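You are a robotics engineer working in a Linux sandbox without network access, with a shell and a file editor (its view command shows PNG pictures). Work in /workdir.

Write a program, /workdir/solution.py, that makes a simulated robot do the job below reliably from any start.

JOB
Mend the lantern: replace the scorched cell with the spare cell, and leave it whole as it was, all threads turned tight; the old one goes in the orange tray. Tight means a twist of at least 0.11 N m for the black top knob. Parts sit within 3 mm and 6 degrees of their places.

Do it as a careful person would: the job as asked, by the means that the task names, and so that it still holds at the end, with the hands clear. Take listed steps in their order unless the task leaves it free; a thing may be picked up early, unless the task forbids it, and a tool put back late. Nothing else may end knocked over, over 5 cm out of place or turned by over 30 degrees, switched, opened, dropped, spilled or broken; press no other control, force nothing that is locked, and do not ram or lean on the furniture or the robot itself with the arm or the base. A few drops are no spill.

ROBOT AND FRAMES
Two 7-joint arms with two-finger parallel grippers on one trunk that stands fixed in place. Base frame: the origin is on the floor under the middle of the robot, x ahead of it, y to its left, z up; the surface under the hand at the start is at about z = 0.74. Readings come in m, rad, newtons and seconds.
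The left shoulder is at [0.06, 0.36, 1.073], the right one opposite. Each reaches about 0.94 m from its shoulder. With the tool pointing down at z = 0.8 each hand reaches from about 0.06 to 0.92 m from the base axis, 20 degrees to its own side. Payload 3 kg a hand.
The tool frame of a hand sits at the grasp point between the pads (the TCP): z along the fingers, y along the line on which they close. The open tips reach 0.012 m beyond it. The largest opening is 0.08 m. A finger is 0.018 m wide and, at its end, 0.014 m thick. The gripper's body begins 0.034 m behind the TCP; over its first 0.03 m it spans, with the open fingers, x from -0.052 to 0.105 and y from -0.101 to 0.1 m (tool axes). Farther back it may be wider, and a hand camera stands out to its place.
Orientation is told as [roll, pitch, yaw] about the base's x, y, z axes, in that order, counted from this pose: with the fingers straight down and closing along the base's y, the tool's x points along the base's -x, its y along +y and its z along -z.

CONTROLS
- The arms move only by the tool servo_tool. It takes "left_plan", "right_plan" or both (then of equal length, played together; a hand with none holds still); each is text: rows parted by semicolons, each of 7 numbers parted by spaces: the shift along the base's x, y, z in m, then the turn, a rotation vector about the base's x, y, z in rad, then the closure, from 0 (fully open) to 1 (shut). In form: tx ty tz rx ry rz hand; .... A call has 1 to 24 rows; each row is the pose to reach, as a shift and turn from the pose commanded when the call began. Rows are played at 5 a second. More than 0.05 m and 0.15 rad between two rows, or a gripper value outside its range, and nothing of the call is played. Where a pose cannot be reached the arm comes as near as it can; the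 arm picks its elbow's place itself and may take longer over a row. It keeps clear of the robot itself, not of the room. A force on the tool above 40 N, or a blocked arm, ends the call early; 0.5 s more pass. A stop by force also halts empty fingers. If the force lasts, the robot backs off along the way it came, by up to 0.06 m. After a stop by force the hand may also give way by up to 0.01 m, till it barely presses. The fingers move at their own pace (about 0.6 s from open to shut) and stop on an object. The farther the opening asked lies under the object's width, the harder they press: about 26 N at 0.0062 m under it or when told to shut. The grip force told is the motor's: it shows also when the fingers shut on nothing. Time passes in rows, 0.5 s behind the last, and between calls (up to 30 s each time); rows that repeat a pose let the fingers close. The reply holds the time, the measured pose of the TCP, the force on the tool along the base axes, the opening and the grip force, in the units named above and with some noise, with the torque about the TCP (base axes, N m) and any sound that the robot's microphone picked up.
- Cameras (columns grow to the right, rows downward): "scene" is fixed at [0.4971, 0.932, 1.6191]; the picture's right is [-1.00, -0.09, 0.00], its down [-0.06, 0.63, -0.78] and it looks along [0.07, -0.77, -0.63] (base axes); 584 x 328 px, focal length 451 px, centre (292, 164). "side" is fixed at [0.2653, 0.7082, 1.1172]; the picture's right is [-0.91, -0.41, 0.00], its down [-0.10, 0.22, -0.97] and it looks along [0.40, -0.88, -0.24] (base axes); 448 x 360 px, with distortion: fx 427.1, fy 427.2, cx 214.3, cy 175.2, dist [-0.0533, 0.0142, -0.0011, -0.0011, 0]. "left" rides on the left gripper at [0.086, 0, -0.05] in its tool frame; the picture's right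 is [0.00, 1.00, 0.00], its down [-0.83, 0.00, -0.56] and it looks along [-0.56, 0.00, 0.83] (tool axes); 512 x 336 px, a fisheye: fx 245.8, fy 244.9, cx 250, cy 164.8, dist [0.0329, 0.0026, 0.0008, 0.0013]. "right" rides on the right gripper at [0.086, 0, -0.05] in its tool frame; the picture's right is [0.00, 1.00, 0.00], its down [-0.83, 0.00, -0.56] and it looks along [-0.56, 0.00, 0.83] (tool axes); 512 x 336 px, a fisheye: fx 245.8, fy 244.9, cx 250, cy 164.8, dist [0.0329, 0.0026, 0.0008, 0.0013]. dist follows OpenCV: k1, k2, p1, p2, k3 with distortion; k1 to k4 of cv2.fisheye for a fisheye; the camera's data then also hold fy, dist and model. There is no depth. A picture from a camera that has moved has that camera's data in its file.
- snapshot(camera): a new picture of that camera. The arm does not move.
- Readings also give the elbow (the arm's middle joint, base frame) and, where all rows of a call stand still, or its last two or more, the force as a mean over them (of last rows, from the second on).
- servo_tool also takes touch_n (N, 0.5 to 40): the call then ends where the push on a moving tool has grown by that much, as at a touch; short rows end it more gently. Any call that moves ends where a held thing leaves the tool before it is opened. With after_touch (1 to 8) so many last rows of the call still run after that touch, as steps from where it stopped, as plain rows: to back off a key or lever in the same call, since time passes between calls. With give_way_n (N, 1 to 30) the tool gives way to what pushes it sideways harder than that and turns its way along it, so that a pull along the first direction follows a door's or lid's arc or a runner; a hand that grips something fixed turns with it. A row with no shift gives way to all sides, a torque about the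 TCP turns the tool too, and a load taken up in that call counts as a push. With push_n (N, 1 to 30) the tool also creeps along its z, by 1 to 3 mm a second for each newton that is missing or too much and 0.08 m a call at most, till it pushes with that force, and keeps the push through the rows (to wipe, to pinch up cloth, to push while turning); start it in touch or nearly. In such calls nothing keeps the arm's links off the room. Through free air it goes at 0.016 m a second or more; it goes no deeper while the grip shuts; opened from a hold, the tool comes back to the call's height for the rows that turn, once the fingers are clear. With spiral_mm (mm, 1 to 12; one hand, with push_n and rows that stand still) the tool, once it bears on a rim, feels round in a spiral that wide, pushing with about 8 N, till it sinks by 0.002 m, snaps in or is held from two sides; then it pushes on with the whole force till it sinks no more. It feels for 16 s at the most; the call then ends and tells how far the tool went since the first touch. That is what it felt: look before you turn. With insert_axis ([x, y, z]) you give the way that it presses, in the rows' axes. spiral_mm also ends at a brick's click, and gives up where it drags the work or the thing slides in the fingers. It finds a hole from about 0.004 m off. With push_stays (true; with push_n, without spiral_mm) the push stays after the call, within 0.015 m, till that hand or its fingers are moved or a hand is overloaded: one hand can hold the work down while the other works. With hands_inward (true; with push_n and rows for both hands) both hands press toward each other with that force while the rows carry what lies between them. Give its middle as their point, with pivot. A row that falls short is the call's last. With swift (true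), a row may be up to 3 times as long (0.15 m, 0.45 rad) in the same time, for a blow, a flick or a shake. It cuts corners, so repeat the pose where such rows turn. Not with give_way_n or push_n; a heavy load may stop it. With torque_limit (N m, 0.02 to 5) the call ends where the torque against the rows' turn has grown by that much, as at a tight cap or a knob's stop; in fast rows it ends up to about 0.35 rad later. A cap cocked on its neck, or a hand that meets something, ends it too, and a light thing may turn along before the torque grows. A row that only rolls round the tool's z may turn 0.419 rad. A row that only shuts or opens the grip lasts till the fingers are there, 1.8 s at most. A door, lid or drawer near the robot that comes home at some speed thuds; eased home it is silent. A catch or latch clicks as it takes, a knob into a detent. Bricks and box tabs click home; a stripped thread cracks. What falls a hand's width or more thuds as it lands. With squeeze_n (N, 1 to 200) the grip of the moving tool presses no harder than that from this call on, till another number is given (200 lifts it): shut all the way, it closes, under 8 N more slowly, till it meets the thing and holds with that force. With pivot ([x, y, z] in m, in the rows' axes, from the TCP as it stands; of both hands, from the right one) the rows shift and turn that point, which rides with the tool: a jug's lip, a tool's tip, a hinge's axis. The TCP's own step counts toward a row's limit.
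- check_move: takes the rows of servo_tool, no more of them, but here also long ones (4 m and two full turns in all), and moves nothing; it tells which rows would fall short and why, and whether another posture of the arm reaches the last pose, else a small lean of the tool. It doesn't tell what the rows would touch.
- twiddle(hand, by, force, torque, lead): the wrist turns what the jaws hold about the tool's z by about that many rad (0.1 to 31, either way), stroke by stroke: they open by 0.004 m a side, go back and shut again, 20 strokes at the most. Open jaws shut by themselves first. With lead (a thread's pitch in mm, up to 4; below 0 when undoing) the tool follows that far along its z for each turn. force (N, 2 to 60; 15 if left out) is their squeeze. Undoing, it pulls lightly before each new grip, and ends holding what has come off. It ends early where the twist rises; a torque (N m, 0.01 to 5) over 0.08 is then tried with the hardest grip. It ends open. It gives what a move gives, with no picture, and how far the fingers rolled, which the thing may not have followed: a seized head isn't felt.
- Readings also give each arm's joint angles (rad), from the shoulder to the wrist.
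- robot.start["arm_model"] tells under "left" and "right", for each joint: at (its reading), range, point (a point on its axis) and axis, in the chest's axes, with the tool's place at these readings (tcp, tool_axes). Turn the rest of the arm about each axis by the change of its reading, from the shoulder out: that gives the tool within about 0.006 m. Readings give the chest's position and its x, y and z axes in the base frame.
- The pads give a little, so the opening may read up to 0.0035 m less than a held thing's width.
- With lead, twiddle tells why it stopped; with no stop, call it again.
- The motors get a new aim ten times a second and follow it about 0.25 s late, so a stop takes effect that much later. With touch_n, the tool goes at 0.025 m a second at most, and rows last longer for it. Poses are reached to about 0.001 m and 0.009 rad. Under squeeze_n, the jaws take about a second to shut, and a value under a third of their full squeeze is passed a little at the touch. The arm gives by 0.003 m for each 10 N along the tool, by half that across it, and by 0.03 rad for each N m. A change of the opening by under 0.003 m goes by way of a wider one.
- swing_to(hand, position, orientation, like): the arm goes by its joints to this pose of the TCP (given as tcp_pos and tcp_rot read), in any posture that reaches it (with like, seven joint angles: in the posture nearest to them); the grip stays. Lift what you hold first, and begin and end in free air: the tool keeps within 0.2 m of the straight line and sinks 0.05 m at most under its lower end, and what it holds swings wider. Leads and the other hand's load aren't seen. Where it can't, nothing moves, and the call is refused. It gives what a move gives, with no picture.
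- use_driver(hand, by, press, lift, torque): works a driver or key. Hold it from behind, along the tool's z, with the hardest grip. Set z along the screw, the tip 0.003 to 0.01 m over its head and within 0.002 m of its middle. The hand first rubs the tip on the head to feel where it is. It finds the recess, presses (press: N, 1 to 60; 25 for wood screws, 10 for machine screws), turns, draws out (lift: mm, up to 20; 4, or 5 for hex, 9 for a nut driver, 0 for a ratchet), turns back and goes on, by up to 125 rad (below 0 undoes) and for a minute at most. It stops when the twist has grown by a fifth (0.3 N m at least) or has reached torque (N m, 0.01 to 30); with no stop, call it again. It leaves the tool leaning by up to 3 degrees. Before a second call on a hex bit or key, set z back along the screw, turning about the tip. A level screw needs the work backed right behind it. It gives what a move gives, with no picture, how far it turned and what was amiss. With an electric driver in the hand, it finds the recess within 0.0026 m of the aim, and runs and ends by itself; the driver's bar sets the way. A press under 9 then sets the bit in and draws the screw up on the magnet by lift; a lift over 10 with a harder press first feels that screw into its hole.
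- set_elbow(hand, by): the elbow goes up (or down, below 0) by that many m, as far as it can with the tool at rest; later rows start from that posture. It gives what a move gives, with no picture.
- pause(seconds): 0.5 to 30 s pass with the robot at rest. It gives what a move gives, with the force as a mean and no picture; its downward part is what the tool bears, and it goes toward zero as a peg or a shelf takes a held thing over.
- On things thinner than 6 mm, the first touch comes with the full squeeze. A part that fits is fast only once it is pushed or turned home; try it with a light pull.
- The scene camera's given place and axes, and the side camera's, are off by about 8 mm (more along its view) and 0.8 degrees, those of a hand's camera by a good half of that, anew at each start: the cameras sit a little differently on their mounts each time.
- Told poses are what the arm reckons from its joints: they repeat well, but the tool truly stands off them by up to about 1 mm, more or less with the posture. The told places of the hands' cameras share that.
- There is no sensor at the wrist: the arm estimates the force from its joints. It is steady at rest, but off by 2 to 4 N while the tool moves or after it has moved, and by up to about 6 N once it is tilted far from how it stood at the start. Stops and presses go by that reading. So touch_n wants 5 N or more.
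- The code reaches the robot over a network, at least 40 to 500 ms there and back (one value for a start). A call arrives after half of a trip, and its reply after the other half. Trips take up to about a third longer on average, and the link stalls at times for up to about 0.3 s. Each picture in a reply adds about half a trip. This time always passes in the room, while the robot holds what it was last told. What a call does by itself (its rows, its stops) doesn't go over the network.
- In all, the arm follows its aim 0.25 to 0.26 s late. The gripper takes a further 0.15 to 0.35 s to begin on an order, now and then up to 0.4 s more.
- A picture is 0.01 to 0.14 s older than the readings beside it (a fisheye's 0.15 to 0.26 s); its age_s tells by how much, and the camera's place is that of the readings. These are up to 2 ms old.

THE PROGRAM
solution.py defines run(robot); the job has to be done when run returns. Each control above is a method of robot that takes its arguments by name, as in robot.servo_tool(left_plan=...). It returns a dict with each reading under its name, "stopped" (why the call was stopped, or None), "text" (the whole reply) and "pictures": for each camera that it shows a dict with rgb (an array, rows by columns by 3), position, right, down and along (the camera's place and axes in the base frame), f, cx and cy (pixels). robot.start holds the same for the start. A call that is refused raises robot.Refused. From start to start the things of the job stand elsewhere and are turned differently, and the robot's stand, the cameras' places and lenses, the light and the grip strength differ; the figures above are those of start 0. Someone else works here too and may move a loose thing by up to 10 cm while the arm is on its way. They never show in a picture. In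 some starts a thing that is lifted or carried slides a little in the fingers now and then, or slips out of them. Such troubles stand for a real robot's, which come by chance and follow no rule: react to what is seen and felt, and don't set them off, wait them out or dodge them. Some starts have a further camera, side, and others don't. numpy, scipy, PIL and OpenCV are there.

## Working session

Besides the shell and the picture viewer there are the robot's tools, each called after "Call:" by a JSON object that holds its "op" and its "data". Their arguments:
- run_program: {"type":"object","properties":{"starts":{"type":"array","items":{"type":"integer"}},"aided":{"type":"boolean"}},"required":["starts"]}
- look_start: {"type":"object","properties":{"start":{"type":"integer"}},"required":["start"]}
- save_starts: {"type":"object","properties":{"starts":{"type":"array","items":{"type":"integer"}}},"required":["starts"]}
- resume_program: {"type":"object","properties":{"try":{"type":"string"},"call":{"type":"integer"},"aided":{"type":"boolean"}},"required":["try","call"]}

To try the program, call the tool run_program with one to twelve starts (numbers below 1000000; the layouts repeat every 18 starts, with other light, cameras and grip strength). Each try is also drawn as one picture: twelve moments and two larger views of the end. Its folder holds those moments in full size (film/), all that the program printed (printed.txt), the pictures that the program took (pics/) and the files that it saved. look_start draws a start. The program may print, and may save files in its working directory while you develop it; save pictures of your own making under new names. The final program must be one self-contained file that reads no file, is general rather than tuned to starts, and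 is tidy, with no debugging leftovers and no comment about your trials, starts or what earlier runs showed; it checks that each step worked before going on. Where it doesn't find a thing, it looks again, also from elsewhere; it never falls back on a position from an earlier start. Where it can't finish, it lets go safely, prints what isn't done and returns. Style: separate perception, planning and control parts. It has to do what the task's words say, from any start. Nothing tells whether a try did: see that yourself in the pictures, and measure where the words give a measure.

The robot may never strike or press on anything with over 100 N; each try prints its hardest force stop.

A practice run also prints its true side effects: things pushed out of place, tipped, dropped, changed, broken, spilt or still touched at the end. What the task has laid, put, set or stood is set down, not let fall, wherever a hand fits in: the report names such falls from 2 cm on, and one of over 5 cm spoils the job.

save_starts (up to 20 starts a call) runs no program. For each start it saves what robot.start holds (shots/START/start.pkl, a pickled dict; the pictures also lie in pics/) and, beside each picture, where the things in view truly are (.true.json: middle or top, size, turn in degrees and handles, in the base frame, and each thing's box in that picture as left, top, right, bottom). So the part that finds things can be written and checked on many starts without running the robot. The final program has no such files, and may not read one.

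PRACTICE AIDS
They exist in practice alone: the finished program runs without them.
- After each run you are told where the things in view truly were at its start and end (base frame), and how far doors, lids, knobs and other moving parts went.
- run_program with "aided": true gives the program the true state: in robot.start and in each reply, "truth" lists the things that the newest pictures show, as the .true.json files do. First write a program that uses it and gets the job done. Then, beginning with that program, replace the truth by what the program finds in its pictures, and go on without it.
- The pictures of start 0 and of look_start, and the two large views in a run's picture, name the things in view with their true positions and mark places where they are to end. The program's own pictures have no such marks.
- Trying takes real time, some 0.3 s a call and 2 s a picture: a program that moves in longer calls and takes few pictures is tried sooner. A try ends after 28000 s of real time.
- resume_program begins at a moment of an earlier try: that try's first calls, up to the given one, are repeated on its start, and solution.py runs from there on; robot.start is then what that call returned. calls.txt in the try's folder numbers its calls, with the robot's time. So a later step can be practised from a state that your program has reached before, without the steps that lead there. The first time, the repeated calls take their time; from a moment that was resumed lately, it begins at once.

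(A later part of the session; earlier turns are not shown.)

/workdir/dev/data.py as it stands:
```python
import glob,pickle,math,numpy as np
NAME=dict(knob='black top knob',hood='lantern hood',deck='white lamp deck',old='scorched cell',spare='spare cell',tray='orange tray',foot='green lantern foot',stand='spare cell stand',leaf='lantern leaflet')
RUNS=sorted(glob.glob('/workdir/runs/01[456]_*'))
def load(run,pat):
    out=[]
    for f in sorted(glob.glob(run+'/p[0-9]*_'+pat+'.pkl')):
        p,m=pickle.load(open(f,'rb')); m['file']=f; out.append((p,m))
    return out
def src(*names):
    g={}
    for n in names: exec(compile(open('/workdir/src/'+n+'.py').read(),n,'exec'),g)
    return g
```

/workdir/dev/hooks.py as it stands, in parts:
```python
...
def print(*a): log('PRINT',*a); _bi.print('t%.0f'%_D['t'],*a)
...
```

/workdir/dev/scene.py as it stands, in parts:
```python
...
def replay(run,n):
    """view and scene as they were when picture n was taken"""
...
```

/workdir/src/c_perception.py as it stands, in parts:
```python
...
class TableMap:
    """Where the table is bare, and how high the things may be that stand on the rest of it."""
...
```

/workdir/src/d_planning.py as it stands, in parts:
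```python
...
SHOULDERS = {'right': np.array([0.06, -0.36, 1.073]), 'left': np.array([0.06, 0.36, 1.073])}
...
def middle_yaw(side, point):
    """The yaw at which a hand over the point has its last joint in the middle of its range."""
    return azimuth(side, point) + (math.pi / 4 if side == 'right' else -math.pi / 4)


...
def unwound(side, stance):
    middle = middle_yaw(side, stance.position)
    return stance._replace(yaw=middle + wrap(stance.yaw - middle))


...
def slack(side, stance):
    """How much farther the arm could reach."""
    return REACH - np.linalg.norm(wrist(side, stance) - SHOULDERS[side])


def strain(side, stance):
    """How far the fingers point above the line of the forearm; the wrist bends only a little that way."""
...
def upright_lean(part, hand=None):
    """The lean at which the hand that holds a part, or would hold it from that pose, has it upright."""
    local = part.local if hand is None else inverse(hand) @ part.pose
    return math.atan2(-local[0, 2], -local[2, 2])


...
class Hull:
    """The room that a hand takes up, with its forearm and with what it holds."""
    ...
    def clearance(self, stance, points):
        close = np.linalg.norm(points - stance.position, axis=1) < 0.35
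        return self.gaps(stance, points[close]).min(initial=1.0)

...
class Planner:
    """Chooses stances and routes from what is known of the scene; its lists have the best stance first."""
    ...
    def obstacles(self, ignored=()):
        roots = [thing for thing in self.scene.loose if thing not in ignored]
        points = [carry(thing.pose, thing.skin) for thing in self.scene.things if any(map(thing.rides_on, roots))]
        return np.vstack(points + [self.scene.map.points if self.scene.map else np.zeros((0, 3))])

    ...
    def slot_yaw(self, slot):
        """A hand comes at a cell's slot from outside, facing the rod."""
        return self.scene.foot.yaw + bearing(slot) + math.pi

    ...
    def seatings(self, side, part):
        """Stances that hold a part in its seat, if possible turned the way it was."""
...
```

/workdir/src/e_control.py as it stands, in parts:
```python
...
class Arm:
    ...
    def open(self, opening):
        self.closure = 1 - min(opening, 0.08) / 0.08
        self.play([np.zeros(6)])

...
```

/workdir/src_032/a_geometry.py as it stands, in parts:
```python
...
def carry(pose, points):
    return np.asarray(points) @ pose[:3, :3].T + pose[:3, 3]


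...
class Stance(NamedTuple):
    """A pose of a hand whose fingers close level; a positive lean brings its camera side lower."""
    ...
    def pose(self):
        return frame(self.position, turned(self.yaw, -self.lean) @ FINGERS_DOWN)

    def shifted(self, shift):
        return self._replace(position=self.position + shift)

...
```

```bash
cd /workdir; cat src/a_geometry.py src/b_models.py; ls dev; cat dev/scene.py dev/hooks.py build.py
```

```text
"""Mend the lantern: swap its scorched cell for the spare one, and put the old one in the tray.

The file has five parts: geometry, the models of the things, perception, planning and control.
Lengths are in metres, angles in radians, and poses are 4 x 4 matrices in the robot's base frame.
"""
import itertools
import math
from contextlib import suppress
from functools import cached_property, partial
from typing import NamedTuple

import cv2
import numpy as np
from scipy import ndimage
from scipy.spatial.transform import Rotation

# ======================================================================================
# Geometry
# ======================================================================================

TABLE = 0.74
UP = np.array([0.0, 0.0, 1.0])
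FINGERS_DOWN = np.diag([-1.0, 1.0, -1.0])


def wrap(angle):
    return (angle + math.pi) % math.tau - math.pi


def heading(angle):
    return np.array([math.cos(angle), math.sin(angle), 0.0])


def bearing(vector):
    return math.atan2(vector[1], vector[0])


def unit(vectors):
    return vectors / np.maximum(np.linalg.norm(vectors, axis=-1, keepdims=True), 1e-12)


def frame(position=(0, 0, 0), axes=None):
    pose = np.eye(4)
    pose[:3, 3] = position
    if axes is not None:
        pose[:3, :3] = axes
    return pose


def turned(yaw, pitch=0.0):
    return Rotation.from_euler('yz', [pitch, yaw]).as_matrix()


def nudge(twist):
    """The small motion given by three shifts and a rotation vector."""
    return frame(twist[:3], Rotation.from_rotvec(twist[3:6]).as_matrix())


def carry(pose, points):
    return np.asarray(points) @ pose[:3, :3].T + pose[:3, 3]


def inverse(pose):
    return frame(-pose[:3, :3].T @ pose[:3, 3], pose[:3, :3].T)


def lattice(reach, count, dimensions):
    """Evenly spaced points round the origin, so many along each axis."""
    return np.array(list(itertools.product(np.linspace(-reach, reach, count), repeat=dimensions)))


def solve(residuals, spread, softness, guess):
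    """Improves a guess by robust Gauss-Newton steps; each unknown is expected to be 0 within its spread."""
    spread, guess = np.array(spread, float), guess.copy()
    free = np.flatnonzero(spread)
    prior = spread[free] ** -2
    for _ in range(4):
        error = residuals(guess)
        slopes = np.column_stack([(residuals(guess + 1e-5 * np.eye(len(guess))[i]) - error) / 1e-5 for i in free])
        weight = 0.1 / (softness ** 2 + error ** 2)  # neighbouring residuals repeat each other's errors
        guess[free] -= np.linalg.solve(slopes.T * weight @ slopes + np.diag(prior),
                                       slopes.T @ (weight * error) + prior * guess[free])
    return guess


def slab(origin, rays, low, high):
    """Distances at which rays enter and leave the space between two parallel planes."""
    rays = np.where(np.abs(rays) < 1e-9, 1e-9, rays)
    first, second = (low - origin) / rays, (high - origin) / rays
    return np.minimum(first, second), np.maximum(first, second)


def line(start, end, spacing):
    """Points along a line, and its direction at each."""
    count = max(1, round(np.linalg.norm(end - start) / spacing))
    points = start + np.outer((np.arange(count) + 0.5) / count, end - start)
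    return points, np.tile(unit(end - start), (count, 1))


class Stance(NamedTuple):
    """A pose of a hand whose fingers close level; a positive lean brings its camera side lower."""
    position: np.ndarray
    yaw: float
    lean: float = 0.0

    @property
    def pose(self):
        return frame(self.position, turned(self.yaw, -self.lean) @ FINGERS_DOWN)

    def shifted(self, shift):
        return self._replace(position=self.position + shift)

    def at_height(self, height):
        return self.shifted((height - self.position[2]) * UP)

    def steps_to(self, goal, stride):
        """Evenly spaced stances that lead to the goal."""
        count = max(1, math.ceil(np.linalg.norm(goal.position - self.position) / stride),
                    math.ceil(math.hypot(goal.yaw - self.yaw, goal.lean - self.lean) / 0.12))
        return [Stance(*(a + (b - a) * (step + 1) / count for a, b in zip(self, goal))) for step in range(count)]


class Cylinder:
    """A solid of one colour whose axis runs along z."""

    def __init__(self, colour, radius, low, high, centre=(0, 0, 0)):
        self.colour, self.radius, self.low, self.high = colour, radius, low, high
        self.centre = np.array(centre, float)

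    def hit(self, origin, rays):
        origin = origin - self.centre
        flat = np.maximum(rays[:, 0] ** 2 + rays[:, 1] ** 2, 1e-12)
        middle = -(rays[:, :2] @ origin[:2]) / flat
        square = middle ** 2 - (origin[:2] @ origin[:2] - self.radius ** 2) / flat
        half = np.sqrt(np.maximum(square, 0))
        near, far = slab(origin[2], rays[:, 2], self.low, self.high)
        near, far = np.maximum(near, middle - half), np.minimum(far, middle + half)
        return np.where((square > 0) & (near < far) & (near > 0), near, np.inf)

    def distance(self, points):
        points = points - self.centre
        beside = np.hypot(points[..., 0], points[..., 1]) - self.radius
        beyond = np.maximum(self.low - points[..., 2], points[..., 2] - self.high)
        return np.hypot(np.maximum(beside, 0), np.maximum(beyond, 0))

    def rim(self, height, spacing):
        angles = np.linspace(0, math.tau, max(8, round(math.tau * self.radius / spacing)), endpoint=False)
        outward = np.column_stack([np.cos(angles), np.sin(angles), 0 * angles])
        return self.centre + self.radius * outward + height * UP, np.cross(UP, outward)

    def outline(self, eye, spacing):
        """The curves that may show as edges from the eye."""
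        curves = [self.rim(self.low, spacing), self.rim(self.high, spacing)]
        distance = np.linalg.norm((eye - self.centre)[:2])
        if distance > self.radius:
            for side in (-1, 1):
                angle = bearing(eye - self.centre) + side * math.acos(self.radius / distance)
                foot = self.centre + self.radius * heading(angle)
                curves.append(line(foot + self.low * UP, foot + self.high * UP, spacing))
        return curves

    def skin(self, spacing):
        heights = np.linspace(self.low, self.high, 2 + int((self.high - self.low) / spacing))
        return np.vstack([self.rim(height, spacing)[0] for height in heights] + [self.centre + self.high * UP])


class Box:
    """A solid of one colour between two corners."""

    def __init__(self, colour, corner, opposite):
        self.colour = colour
        self.low, self.high = np.minimum(corner, opposite), np.maximum(corner, opposite)

    def hit(self, origin, rays):
        near, far = slab(origin, rays, self.low, self.high)
        near, far = near.max(axis=1), far.min(axis=1)
        return np.where((near < far) & (near > 0), near, np.inf)

    def distance(self, points):
        return np.linalg.norm(points - np.clip(points, self.low, self.high), axis=-1)

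    def outline(self, eye, spacing):
        corners = np.array(list(itertools.product(*zip(self.low, self.high))))
        return [line(a, b, spacing) for a, b in itertools.combinations(corners, 2) if np.count_nonzero(a - b) == 1]

    def skin(self, spacing):
        return np.vstack([points for points, _ in self.outline(None, spacing)])


# ======================================================================================
# Models of the things
# ======================================================================================

GREEN, WHITE, GREY, DARK, PURPLE, RED, BROWN, ORANGE, BARE, OTHER, HIDDEN = range(11)

FLOOR = 0.014  # height of the foot's inner floor, on which cells and hood stand
SLEEVE_TOP = 0.042
ROD_TOP = 0.131
SLOTS = [0.017 * heading(math.radians(angle)) + FLOOR * UP for angle in (30, 150, 270)]
THREAD_LEAD = 0.001 / math.tau  # the knob's rise for each radian
THREAD_ANGLE = 6.15 * math.tau  # from tight to off
TIGHT = 0.11  # N m
NOTCH = 0.15  # the knob's last turns are made in steps of this size
TRAY_SIZE = np.array([0.128, 0.098, 0.027])
TRAY_FLOOR = 0.004
CELL_LEAN = math.radians(35)  # a hand that takes a cell leans away from the rod
CAMERA = np.array([0.086, 0, -0.05])  # in the tool frame
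GAZE = np.array([-0.56, 0, 0.83])


def good_cell_solids():
    return [Cylinder(PURPLE, 0.009, 0, 0.0539), Cylinder(RED, 0.009, 0.0539, 0.0644),
            Cylinder(WHITE, 0.0066, 0.0644, 0.065)]


def scorched_cell_solids():
    return [Cylinder(BROWN, 0.009, 0, 0.0538), Cylinder(DARK, 0.009, 0.0538, 0.0643)]


def unknown_cell_solids():
    return [Cylinder(HIDDEN, 0.009, 0, 0.065)]


def foot_solids():
    """The lantern's foot with its rod and the sleeves of its cells; the boxes are its handle."""
    sleeves = [Cylinder(DARK, 0.012, 0, SLEEVE_TOP - FLOOR, slot) for slot in SLOTS]
    return [Cylinder(GREEN, 0.0399, 0.0012, 0.0136), Cylinder(GREEN, 0.0367, 0.0136, 0.0217),
            Box(GREEN, (-0.0911, -0.0103, 0.0005), (-0.036, 0.0103, 0.0241)),
            Box(RED, (-0.0621, -0.0049, 0.0241), (-0.0463, 0.0049, 0.0246)),
            Cylinder(WHITE, 0.0028, FLOOR, ROD_TOP)] + sleeves


def hood_solids():
    return [Cylinder(GREEN, 0.0319, 0, 0.0725), Cylinder(GREEN, 0.028, 0.0725, 0.0757),
            Cylinder(WHITE, 0.0259, 0.0757, 0.1064), Cylinder(GREEN, 0.0263, 0.1064, 0.1097)]


def deck_solids():
    return [Cylinder(GREEN, 0.027, 0, 0.0043), Cylinder(WHITE, 0.0109, 0.0043, 0.0343)]


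def knob_solids():
    return [Cylinder(DARK, 0.0086, 0, 0.010), Cylinder(DARK, 0.015, 0.010, 0.0197)]


def tray_solids():
    x, y, height = TRAY_SIZE * (0.5, 0.5, 1)
    walls = [Box(ORANGE, (side * inner[0], side * inner[1], 0), (side * x, side * y, height))
             for side in (-1, 1) for inner in ((x - 0.003, -y), (-x, y - 0.003))]
    return walls + [Box(ORANGE, (-x, -y, 0), (x, y, TRAY_FLOOR))]


def gripper_solids(width):
    """The fingers and the body of a gripper, in the tool frame."""
    solids = [Box(HIDDEN, (-0.032, -0.105, -0.1), (0.032, 0.105, -0.035))]
    for side in (-1, 1):
        for inner, outer, back, front in ((0, 0.0145, -0.010, 0.011), (0.006, 0.021, -0.021, -0.006),
                                          (0.011, 0.028, -0.036, -0.018)):
            solids.append(Box(HIDDEN, (-0.01, side * (width / 2 + inner), back),
                              (0.01, side * (width / 2 + outer), front)))
    return solids


def wrist_solids():
    """The camera with its bracket, and what lies behind the gripper, in the tool frame."""
    return [Box(HIDDEN, (-0.052, -0.06, -0.11), (0.07, 0.06, -0.044)),
            Box(HIDDEN, (0.032, -0.03, -0.09), (0.07, 0.03, -0.034)),
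            Box(HIDDEN, (0.07, -0.03, -0.09), (0.105, 0.03, -0.055)), Cylinder(HIDDEN, 0.058, -0.26, -0.1)]


class Thing:
    """A rigid thing with its origin in the middle of its underside; it may ride on another one."""

    def __init__(self, name, solids, rests=((0, 0),)):
        self.name, self.solids = name, solids
        self.rests = rests  # the (yaw, tilt) pairs in which it is looked for on the table
        self.parent = self.local = None

    def put(self, pose, parent=None):
        self.attach(parent, pose if parent is None else inverse(parent.pose) @ pose)

    def attach(self, parent, local):
        self.parent, self.local = parent, local

    def forget(self):
        self.attach(None, None)

    def rides_on(self, other):
        return self is other or (self.parent is not None and self.parent.rides_on(other))

    def distance(self, points):
        points = carry(inverse(self.pose), points)
        return np.min([solid.distance(points) for solid in self.solids], axis=0)

    @cached_property
    def skin(self):
        """Points all over it, in its own frame."""
        return np.vstack([solid.skin(0.01) for solid in self.solids])

    @cached_property
    def height(self):
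        return self.skin[:, 2].max()

    @property
    def known(self):
        return self.local is not None and (self.parent is None or self.parent.known)

    @property
    def pose(self):
        return self.local if self.parent is None else self.parent.pose @ self.local

    @property
    def position(self):
        return self.pose[:3, 3]

    @property
    def axis(self):
        return self.pose[:3, 2]

    @property
    def yaw(self):
        return bearing(self.pose[:3, 0])

    @property
    def middle(self):
        return self.position + self.axis * self.height / 2

    @property
    def upright(self):
        return self.axis[2] > 0.9

    @property
    def upside_down(self):
        return self.axis[2] < -0.9


class Foot(Thing):
    """The lantern's foot, on which its other pieces ride."""
    HANDLE = np.array(list(itertools.product((-0.087, -0.078, -0.069), (-0.009, 0, 0.009), (0.004, 0.023))))

    def __init__(self):
        super().__init__('lantern', foot_solids(), [(yaw, 0) for yaw in np.arange(8) * math.tau / 8])


class Part(Thing):
    """A round piece of the lantern."""

    def __init__(self, name, solids, seat, entry, grip_height, lean=0.0, fallen_tilt=math.pi / 2):
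        lying = [(yaw, fallen_tilt) for yaw in np.arange(12) * math.tau / 12]
        super().__init__(name, solids, [(0, 0), (0, math.pi)] + lying)
        self.seat = seat  # its place in the frame of the foot
        self.entry = entry  # the height over its seat at which it meets the lantern
        self.grip_height, self.lean = grip_height, lean  # how a hand takes it when it stands
        self.fallen_tilt = fallen_tilt
        self.righting_tilt = math.atan(solids[0].radius / self.height)  # let go with less tilt, it stands

    @property
    def grip_point(self):
        return self.position + self.grip_height * self.axis

    def width_at(self, point):
        """How wide it is between fingers that close at a point."""
        level = (point - self.position) @ self.axis
        return 2 * max(solid.radius for solid in self.solids if solid.low - 0.01 < level < solid.high + 0.01)
base.py
brief.py
colours.pkl
data.py
dims.json
dims.py
dims_a.json
dims_b.json
drop.py
drop2.py
e1.py
e2.py
e27.py
e28.py
e29.py
e3.py
e30.py
e31.py
e32.py
e4.py
e5.py
e6.py
e7.py
e8.py
e9.py
edit.py
hooks.py
mounts.pkl
mounts6.pkl
mounts_a.pkl
mounts_b.pkl
probe_elbow.py
probe_flip.py
probe_unwind.py
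q1.py
q2.py
q3.py
scene.py
slides.py
t1.py
t10.py
t11.py
t12.py
t13.py
t14.py
t15.py
t16.py
t17.py
t18.py
t2.py
t3.py
t4.py
t5.py
t6.py
t7.py
t8.py
t9.py
verify.py
x1.py
zoom.py
import sys; sys.path.insert(0,'/workdir/dev')
from data import *
import cv2,os
G=src(*[n for n in('a_geometry','b_models','c_perception','d_planning') if os.path.exists('/workdir/src/%s.py'%n)]); globals().update({k:v for k,v in G.items() if not k.startswith('__')})
def mkview(p,m,mount=np.zeros(6)):
    h=Thing('hand',gripper_solids(m['width'])); h.put(frame(m['pos'],m['axes']))
    return View(p,h,mount)
H=dict(knob=.02,hood=.11,deck=.034,old=.065,spare=.065)
def truth_scene(m,identified=True):
    A=m['all']; S=Scene()
    f=A[NAME['foot']]; y=math.radians(f['yaw']); p=np.array(f['centre'])+.026*heading(y); p[2]=TABLE
    S.foot.put(frame(p,turned(y)))
    if identified:
        S.cells=S.cells_in(SLOTS[:2],good_cell_solids); S.old.seat=S.spare.seat=SLOTS[2]; S.seat(S.old)
    for k in H:
        a=A.get(NAME[k]); t=getattr(S,k)
        if a is None or (k=='old' and not identified): continue
        if a.get('tilt',0)>4: t.forget(); continue
        p=np.array(a['centre'])-H[k]/2*UP
        if t.seat is not None and np.linalg.norm(p-carry(S.foot.pose,t.seat))<.0025: S.seat(t)
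        else:
            if abs(p[2]-TABLE)<.0015: p[2]=TABLE
            t.put(frame(p))
    a=A.get(NAME['tray'])
    if a: S.tray.put(frame([*a['centre'][:2],TABLE],turned(math.radians(a['yaw']))))
    return S
COL=np.array([[0,140,0],[255,255,255],[128,128,128],[40,40,40],[160,0,255],[255,0,0],[120,70,60],[255,128,0],[160,150,120],[0,200,255],[0,0,160]],np.uint8)
def overlay(v,things,scale=2):
    g=np.stack(np.meshgrid((np.arange(512*scale)+.5)/scale-.5,(np.arange(336*scale)+.5)/scale-.5),-1).reshape(-1,2)
    L=v.cast(things,g)[1].reshape(336*scale,512*scale)
    im=cv2.resize((255*np.clip(v.rgb/255,0,1)**.7).astype(np.uint8),None,fx=scale,fy=scale,interpolation=cv2.INTER_CUBIC)
    e=(L!=np.roll(L,1,0))|(L!=np.roll(L,1,1)); im[e]=[255,255,0]
    return im
def save(name,ims,cols):
    h,w=ims[0].shape[:2]; M=np.zeros((-(-len(ims)//cols)*h,cols*w,3),np.uint8)
    for k,i in enumerate(ims): M[k//cols*h:k//cols*h+h,k%cols*w:k%cols*w+w]=i
    cv2.imwrite('/workdir/v/'+name,M[...,::-1])
M6=pickle.load(open('/workdir/dev/mounts6.pkl','rb'))
def get_map(r):
    S=truth_scene(load(r,'calib4')[0][1],False)
    return TableMap([mkview(p,m,M6[r]) for p,m in load(r,'survey*')+load(r,'calib*')],S.things),S
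def replay(run,n):
    """view and scene as they were when picture n was taken"""
    p,m=pickle.load(open('/workdir/runs/%s/p%03d_v.pkl'%(run,n),'rb'))
    v=mkview(p,m,np.zeros(6) if m['mount'] is None else m['mount']); S=Scene()
    if m['seat'] is not None:
        S.old.seat=S.spare.seat=m['seat']; S.cells=S.cells_in([s for s in SLOTS if np.linalg.norm(s-m['seat'])>.001],good_cell_solids)
    for k in('foot','tray','knob','hood','deck','old','spare'):
        pose,par=m['state'][k]; t=getattr(S,k)
        if pose is None:
            if not(par=='lantern' and not S.foot.known): t.forget()
        else: t.put(pose,{None:None,'lantern':S.foot,'tray':S.tray,'hand':v.hand}[par])
    return v,S,m
# ---------------- development hooks ----------------
import pickle as _pk, time as _tm, traceback as _tb, builtins as _bi
_LOG=open('log.txt','w'); _D=dict(t=0,n=0,calls=0,depth=0,truth={},seen={},m=None)
_NAME=dict(knob='black top knob',hood='lantern hood',deck='white lamp deck',old='scorched cell',spare='spare cell',tray='orange tray',foot='green lantern foot')
def log(*a): _LOG.write('t%.0f c%d %s%s\n'%(_D['t'],_D['calls'],' '*_D['depth'],' '.join(map(str,a)))); _LOG.flush()
def print(*a): log('PRINT',*a); _bi.print('t%.0f'%_D['t'],*a)
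def _fmt(a):
    if isinstance(a,Stance): return 'S(%.4f %.4f %.4f y%.0f l%.0f)'%(*a.position,math.degrees(a.yaw),math.degrees(a.lean))
    if isinstance(a,Thing): return a.name
    if isinstance(a,(float,np.floating)): return '%.4f'%a
    if isinstance(a,list): return '[%d: %s]'%(len(a),_fmt(a[0]) if a else '')
    if isinstance(a,partial): return a.func.__name__
    if isinstance(a,View): return 'view'
    return str(a)[:60]
class _Robot:
    def __init__(s,r): s.r=r; s.start=r.start; s.Refused=r.Refused; s.learn(r.start)
    def learn(s,o):
        _D['t']=o.get('t',_D['t'])
        if 'truth' in o and o.get('pictures'):
            t=o['truth']; t=t['things'] if isinstance(t,dict) else t
            _D['seen']={a['name']:a for a in t}; _D['truth'].update(_D['seen'])
    def __getattr__(s,n):
        def call(**k):
            _D['calls']+=1
            if _D['calls']>2500: raise RuntimeError('too many calls')
            o=getattr(s.r,n)(**k); s.learn(o)
            if n=='snapshot': _D['pic']=o['pictures'][k['camera']]
            if n=='servo_tool':
                side='right' if 'right_plan' in k else 'left'; _D['F']=o[side+'_wrist_force']
                snd=[l for l in o['text'].split('\n') if any(w in l for w in('sound','heard','thud','click','crack','out of reach'))]
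                q=o[side+'_joint angles']; e=o[side+'_elbow']
                _D['qmax']=np.maximum(_D.get('qmax',0),np.abs(np.r_[q,e[1]]))
                if np.abs(o[side+'_wrist_force']).max()>12 and not any(x in [f.name for f in _tb.extract_stack()] for x in('stroke','tighten')): log('  FORCE',o[side+'_wrist_force'],o[side+'_tcp_pos'],[f.name for f in _tb.extract_stack() if f.name not in('g','call')][-6:])
                if abs(e[1])>.53 or abs(q[4])>1.9 or max(abs(q[0]),abs(q[2]))>2: log('  ELBOW',e,q,o[side+'_tcp_pos'],o[side+'_tcp_rot'])
                if o['stopped'] or snd: log('  !',(o['stopped'] or '')[:70],[x[:120] for x in snd],o[side+'_tcp_pos'],o[side+'_wrist_force'])
            if n=='check_move' and 'fall short' in o['text']: log('  check_move',o['text'][:160].replace('\n',' '))
            return o
        return call
def _errors():
    S=_D['m'].scene; out=[]
    for k,name in _NAME.items():
        a=_D['seen'].get(name); t=getattr(S,k)
        if a is None or not t.known or t.parent is S.foot: continue
        c=np.array(a['centre'],float)
        if k=='foot':
            y=math.radians(a['yaw']); e=(t.position-c-.026*heading(y))[:2]; out.append('foot%s y%.0f/%.0f'%((e*1e3).round(1),math.degrees(wrap(t.yaw-y)),a['yaw']))
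        elif k=='tray': out.append('tray%s'%((t.position-c)[:2]*1e3).round(0))
        else: out.append('%s%s%s%s'%(k,'*' if t.parent is not None and t.parent.name=='hand' else '',((t.middle-c)*1e3).round(1),' tilt%.0f/%s'%(math.degrees(math.acos(min(1,t.axis[2]))),a.get('tilt')) if a.get('tilt',0)>2 or t.axis[2]<.999 else ''))
    return ' '.join(out).replace('[ ','[').replace('  ',' ')
def _rel():
    k,f=_D['seen'].get(_NAME['knob']),_D['seen'].get(_NAME['foot'])
    return k and f and '%.0f'%((k['yaw']-f['yaw'])%360)
def _wrap(cls,name,enter=True,after=None):
    f=getattr(cls,name)
    def g(self,*a,**k):
        if enter: log(name,*map(_fmt,a))
        _D['depth']+=enter; t0=_tm.process_time()
        try: r=f(self,*a,**k)
        finally: _D['depth']-=enter
        if after: log(name,*map(_fmt,a),'->',_fmt(r),after(self),'cpu%.1f'%(_tm.process_time()-t0))
        return r
    setattr(cls,name,g)
for _n in('survey','take_off','identify','dispose','put_in','screw_on','straighten','inspect','search','park','pick','insert','unscrew','tighten','clear_way','retire','calibrate'): _wrap(Mender,_n)
_wrap(Mender,'check',False,lambda m:_errors())
_wrap(Mender,'watch_lantern',False,lambda m:'undone%.2f Tz%.2f F%s '%(m.undone,m.arm.twist,_D.get('F'))+'rel%s '%_rel()+_errors())
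_wrap(Mender,'search',False,lambda m:_errors())
_wrap(Mender,'survey',False,lambda m:'mount%s '%(m.arm.mount*1e3).round(1)+_errors())
_wrap(Mender,'comes_off',False,lambda m:'')
_wrap(Mender,'approach',False,lambda m:_fmt(m.arm.stance))
_wrap(Arm,'lower',False,lambda a:_fmt(a.stance))
_wrap(Arm,'grip',False,lambda a:'w%.4f'%a.width)
_look=Arm.look
def _look2(self):
    v=_look(self); _D['n']+=1; S=_D['m'].scene
    state={k:(None if not getattr(S,k).known else getattr(S,k).pose,getattr(S,k).parent and getattr(S,k).parent.name) for k in _NAME}
    _pk.dump((_D['pic'],dict(side=self.side,pos=self.hand.position,axes=self.hand.pose[:3,:3],width=self.width,mount=self.mount,state=state,seat=S.old.seat,all=dict(_D['truth']),seen=list(_D['seen']))),open('p%03d_v.pkl'%_D['n'],'wb'))
    log('  look p%03d'%_D['n'],self.side,_fmt(self.stance))
    return v
Arm.look=_look2
_fh=fit_held
def fit_held(view,things,part):
    b=part.local[:3,3].copy(); ok=_fh(view,things,part); log('  fit_held',ok,((part.local[:3,3]-b)*1e3).round(1),'lean%.1f'%math.degrees(upright_lean(part))); return ok
_init=Mender.__init__
def _init2(self,robot): _D['m']=self; _init(self,robot)
Mender.__init__=_init2
_run=run
def run(robot):
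    try: _run(_Robot(robot))
    except Exception: log(_tb.format_exc()); _bi.print(_tb.format_exc()[-700:])
    log('QMAX',_D['qmax'].round(2))
    if _D['m'].scene.map: _pk.dump(vars(_D['m'].scene.map),open('map.pkl','wb'))
import sys
parts=[open('/workdir/src/%s.py'%n).read().strip('\n') for n in('a_geometry','b_models','c_perception','d_planning','e_control')]
text='\n\n\n'.join(parts)+'\n'
for extra in sys.argv[1:]: text+='\n\n'+open('/workdir/dev/%s.py'%extra).read()
open('/workdir/solution.py','w').write(text)
compile(text,'solution.py','exec'); print(len(text.split('\n')),'lines')
```

```bash
cd /workdir; ls runs/033_start114 runs/033_start114/film; sed -n 330,345p runs/033_start114/calls.txt | cut -c1-600; cat runs/033_start114/printed.txt | tail -30
```

```text
runs/033_start114:
calls.txt
film
film.png
log.txt
map.pkl
p001_v.pkl
p002_v.pkl
p003_v.pkl
p004_v.pkl
p005_v.pkl
p006_v.pkl
p007_v.pkl
p008_v.pkl
p009_v.pkl
p010_v.pkl
p011_v.pkl
p012_v.pkl
p013_v.pkl
p014_v.pkl
p015_v.pkl
p016_v.pkl
p017_v.pkl
p018_v.pkl
p019_v.pkl
p020_v.pkl
p021_v.pkl
p022_v.pkl
p023_v.pkl
p024_v.pkl
p025_v.pkl
p026_v.pkl
p027_v.pkl
p028_v.pkl
p029_v.pkl
p030_v.pkl
p031_v.pkl
p032_v.pkl
p033_v.pkl
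p034_v.pkl
p035_v.pkl
p036_v.pkl
p037_v.pkl
p038_v.pkl
p039_v.pkl
p040_v.pkl
p041_v.pkl
p042_v.pkl
p043_v.pkl
p044_v.pkl
p045_v.pkl
p046_v.pkl
p047_v.pkl
p048_v.pkl
p049_v.pkl
p050_v.pkl
p051_v.pkl
p052_v.pkl
p053_v.pkl
p054_v.pkl
p055_v.pkl
p056_v.pkl
p057_v.pkl
p058_v.pkl
p059_v.pkl
p060_v.pkl
p061_v.pkl
p062_v.pkl
p063_v.pkl
p064_v.pkl
p065_v.pkl
p066_v.pkl
p067_v.pkl
p068_v.pkl
p069_v.pkl
p070_v.pkl
p071_v.pkl
p072_v.pkl
p073_v.pkl
p074_v.pkl
p075_v.pkl
p076_v.pkl
p077_v.pkl
p078_v.pkl
p079_v.pkl
p080_v.pkl
p081_v.pkl
p082_v.pkl
p083_v.pkl
p084_v.pkl
p085_v.pkl
p086_v.pkl
p087_v.pkl
p088_v.pkl
p089_v.pkl
p090_v.pkl
p091_v.pkl
p092_v.pkl
p093_v.pkl
p094_v.pkl
p095_v.pkl
p096_v.pkl
p097_v.pkl
p098_v.pkl
p099_v.pkl
p100_v.pkl
p101_v.pkl
p102_v.pkl
p103_v.pkl
p104_v.pkl
p105_v.pkl
p106_v.pkl
p107_v.pkl
p108_v.pkl
p109_v.pkl
p110_v.pkl
pics
printed.txt
solution.py

runs/033_start114/film:
00_0s.png
01_33s.png
02_68s.png
03_101s.png
04_145s.png
05_207s.png
06_289s.png
07_403s.png
08_558s.png
09_655s.png
10_767s.png
11_871s.png
330 516.6 s servo_tool
331 520.2 s servo_tool
332 520.4 s snapshot
333 521.8 s servo_tool
334 526.1 s servo_tool
335 527.2 s servo_tool
336 528.5 s servo_tool
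337 529.9 s servo_tool
338 530.1 s snapshot
339 531.5 s check_move
340 534.6 s servo_tool
341 536.0 s set_elbow
342 539.1 s servo_tool
343 540.7 s set_elbow
344 541.8 s servo_tool
345 542.0 s snapshot
t260 Trouble: the hood has slipped out of the fingers.
t530 Trouble: the right arm has no way there.
t580 Trouble: the right arm has no way there.
t626 Trouble: the right arm has no way there.
t669 Trouble: the right arm has no way there.
t713 Trouble: the right arm has no way there.
t758 Trouble: the right arm has no way there.
t801 Trouble: the right arm has no way there.
t846 Trouble: the right arm has no way there.
t870 Not done: put the spare cell in; put the lamp deck back; put the hood back; screw the knob tight; leave the lantern as it stood; check the work.
```

```bash
cd /workdir; cat > dev/t19.py <<'E'
from scene import *
v,S,m=replay('033_start114',73)
mp=TableMap.__new__(TableMap); vars(mp).update(pickle.load(open('/workdir/runs/033_start114/map.pkl','rb'))); S.map=mp
P=Planner(S)
print(S.foot.position,math.degrees(S.foot.yaw),S.spare.seat)
part=S.spare; lean=upright_lean(part)
yaw=P.slot_yaw(part.seat)
st=Stance(carry(S.foot.pose,part.seat),yaw,lean); st=st.shifted(-st.pose[:3,:3]@part.local[:3,3])
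for side in SHOULDERS:
    u=unwound(side,st)
    print(side,u.position,math.degrees(u.yaw),'roll',u.yaw-middle_yaw(side,u.position),'slack',slack(side,u),'strain',strain(side,u),'clear',Hull(side,.03).clearance(u,P.obstacles([S.foot])))
    print(P.seatings(side,part))
E
cd dev; OMP_NUM_THREADS=1 python t19.py; cat t9.py; grep -n "ELBOW\|QMAX" ../runs/033_start114/log.txt | head
```

```text
[ 0.67574255 -0.02593741  0.74008375] -177.53592600389712 [-3.12284934e-18 -1.70000000e-02  1.40000000e-02]
right [ 0.67488453 -0.00599857  0.80529839] -87.53592600389715 roll -2.835563636523275 slack 0.019596156804050024 strain -0.8727519438116379 clear 0.05022322734368646
[]
left [ 0.67488453 -0.00599857  0.80529839] -87.53592600389713 roll -0.2054861740217664 slack 0.12809611909914875 strain -0.2574455446721405 clear 0.050223227343686436
[Stance(position=array([ 0.67488453, -0.00599857,  0.80529839]), yaw=-1.5277901225501276, lean=0.6120037618808377)]
from scene import *
import time
def f(a): return 'S(%.3f %.3f %.3f y%.0f l%.0f)'%(*a.position,math.degrees(a.yaw),math.degrees(a.lean))
def hold(S,part,st):
    h=Thing('hand',[]); h.put(st.pose); part.put(part.pose,h); return h
done=set()
for r in RUNS:
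    n=int(r.split('start')[1])%18
    if n in done or r not in M6: continue
    done.add(n); t0=time.time()
    mp,S=get_map(r); S.map=mp; P=Planner(S); side=P.lantern_side(); ts=P.tray_side()
    out=['L%d'%n,side,ts,'foot',S.foot.position[:2].round(2)]
    for part in(S.knob,S.hood,S.deck):
        g=P.grasps(side,part); h=hold(S,part,g[0]); k=P.parkings(side,part,side); h.put(k[0].pose); part.put(come_to_rest(part))
        out+=[part.name[:4],len(g),len(k),part.position[:2].round(2)]
    S.cells=S.cells_in(SLOTS[:2],good_cell_solids); S.old.seat=S.spare.seat=SLOTS[2]; S.seat(S.old)
    tk=P.taker(S.old,ts); out+=['old by',tk]
    g=P.grasps(tk,S.old); h=hold(S,S.old,g[0]); out+=[f(g[0])]
    if tk!=ts:
        k=P.parkings(tk,S.old,ts); h.put(k[0].pose); S.old.put(come_to_rest(S.old)); out+=['via',S.old.position[:2].round(2)]
        g=P.grasps(ts,S.old); h=hold(S,S.old,g[0])
    l=P.layings(ts,S.old); out+=['lay',len(l),f(l[0]) if l else None]
    if l: h.put(l[0].pose); S.old.put(come_to_rest(S.old),S.tray); out+=[S.in_tray(S.old)]
    for part in(S.spare,S.deck,S.hood,S.knob):
        g=P.grasps(side,part)
        if g[0].lean!=part.lean:
            h=hold(S,part,g[0]); k=P.parkings(side,part,side); h.put(k[0].pose); part.put(come_to_rest(part)); out+=['REPARK',f(g[0]),part.position[:2].round(2)]; g=P.grasps(side,part); out+=[f(g[0])]
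        h=hold(S,part,g[0]); e=P.entrances(side,part); 
        rt=P.route(Hull(side,part.width_at(part.grip_point),part),g[0],e[0],CARRY)
        out+=[part.name[:4],len(g),len(e),'z%.2f'%max(s.position[2] for s in rt)]; S.seat(part)
    print(*out,'%.1fs'%(time.time()-t0),flush=True)
389:t867 c536    ELBOW [0.022, -0.5761, 1.315] [1.08, -0.857, -0.977, 2.587, -0.873, 1.101, 0.864] [0.4752, -0.3591, 1.0516] [0.005, -0.185, -0.208]
391:t870 c538 QMAX [1.35 1.05 0.98 2.59 1.42 1.6  2.94 0.58]
```

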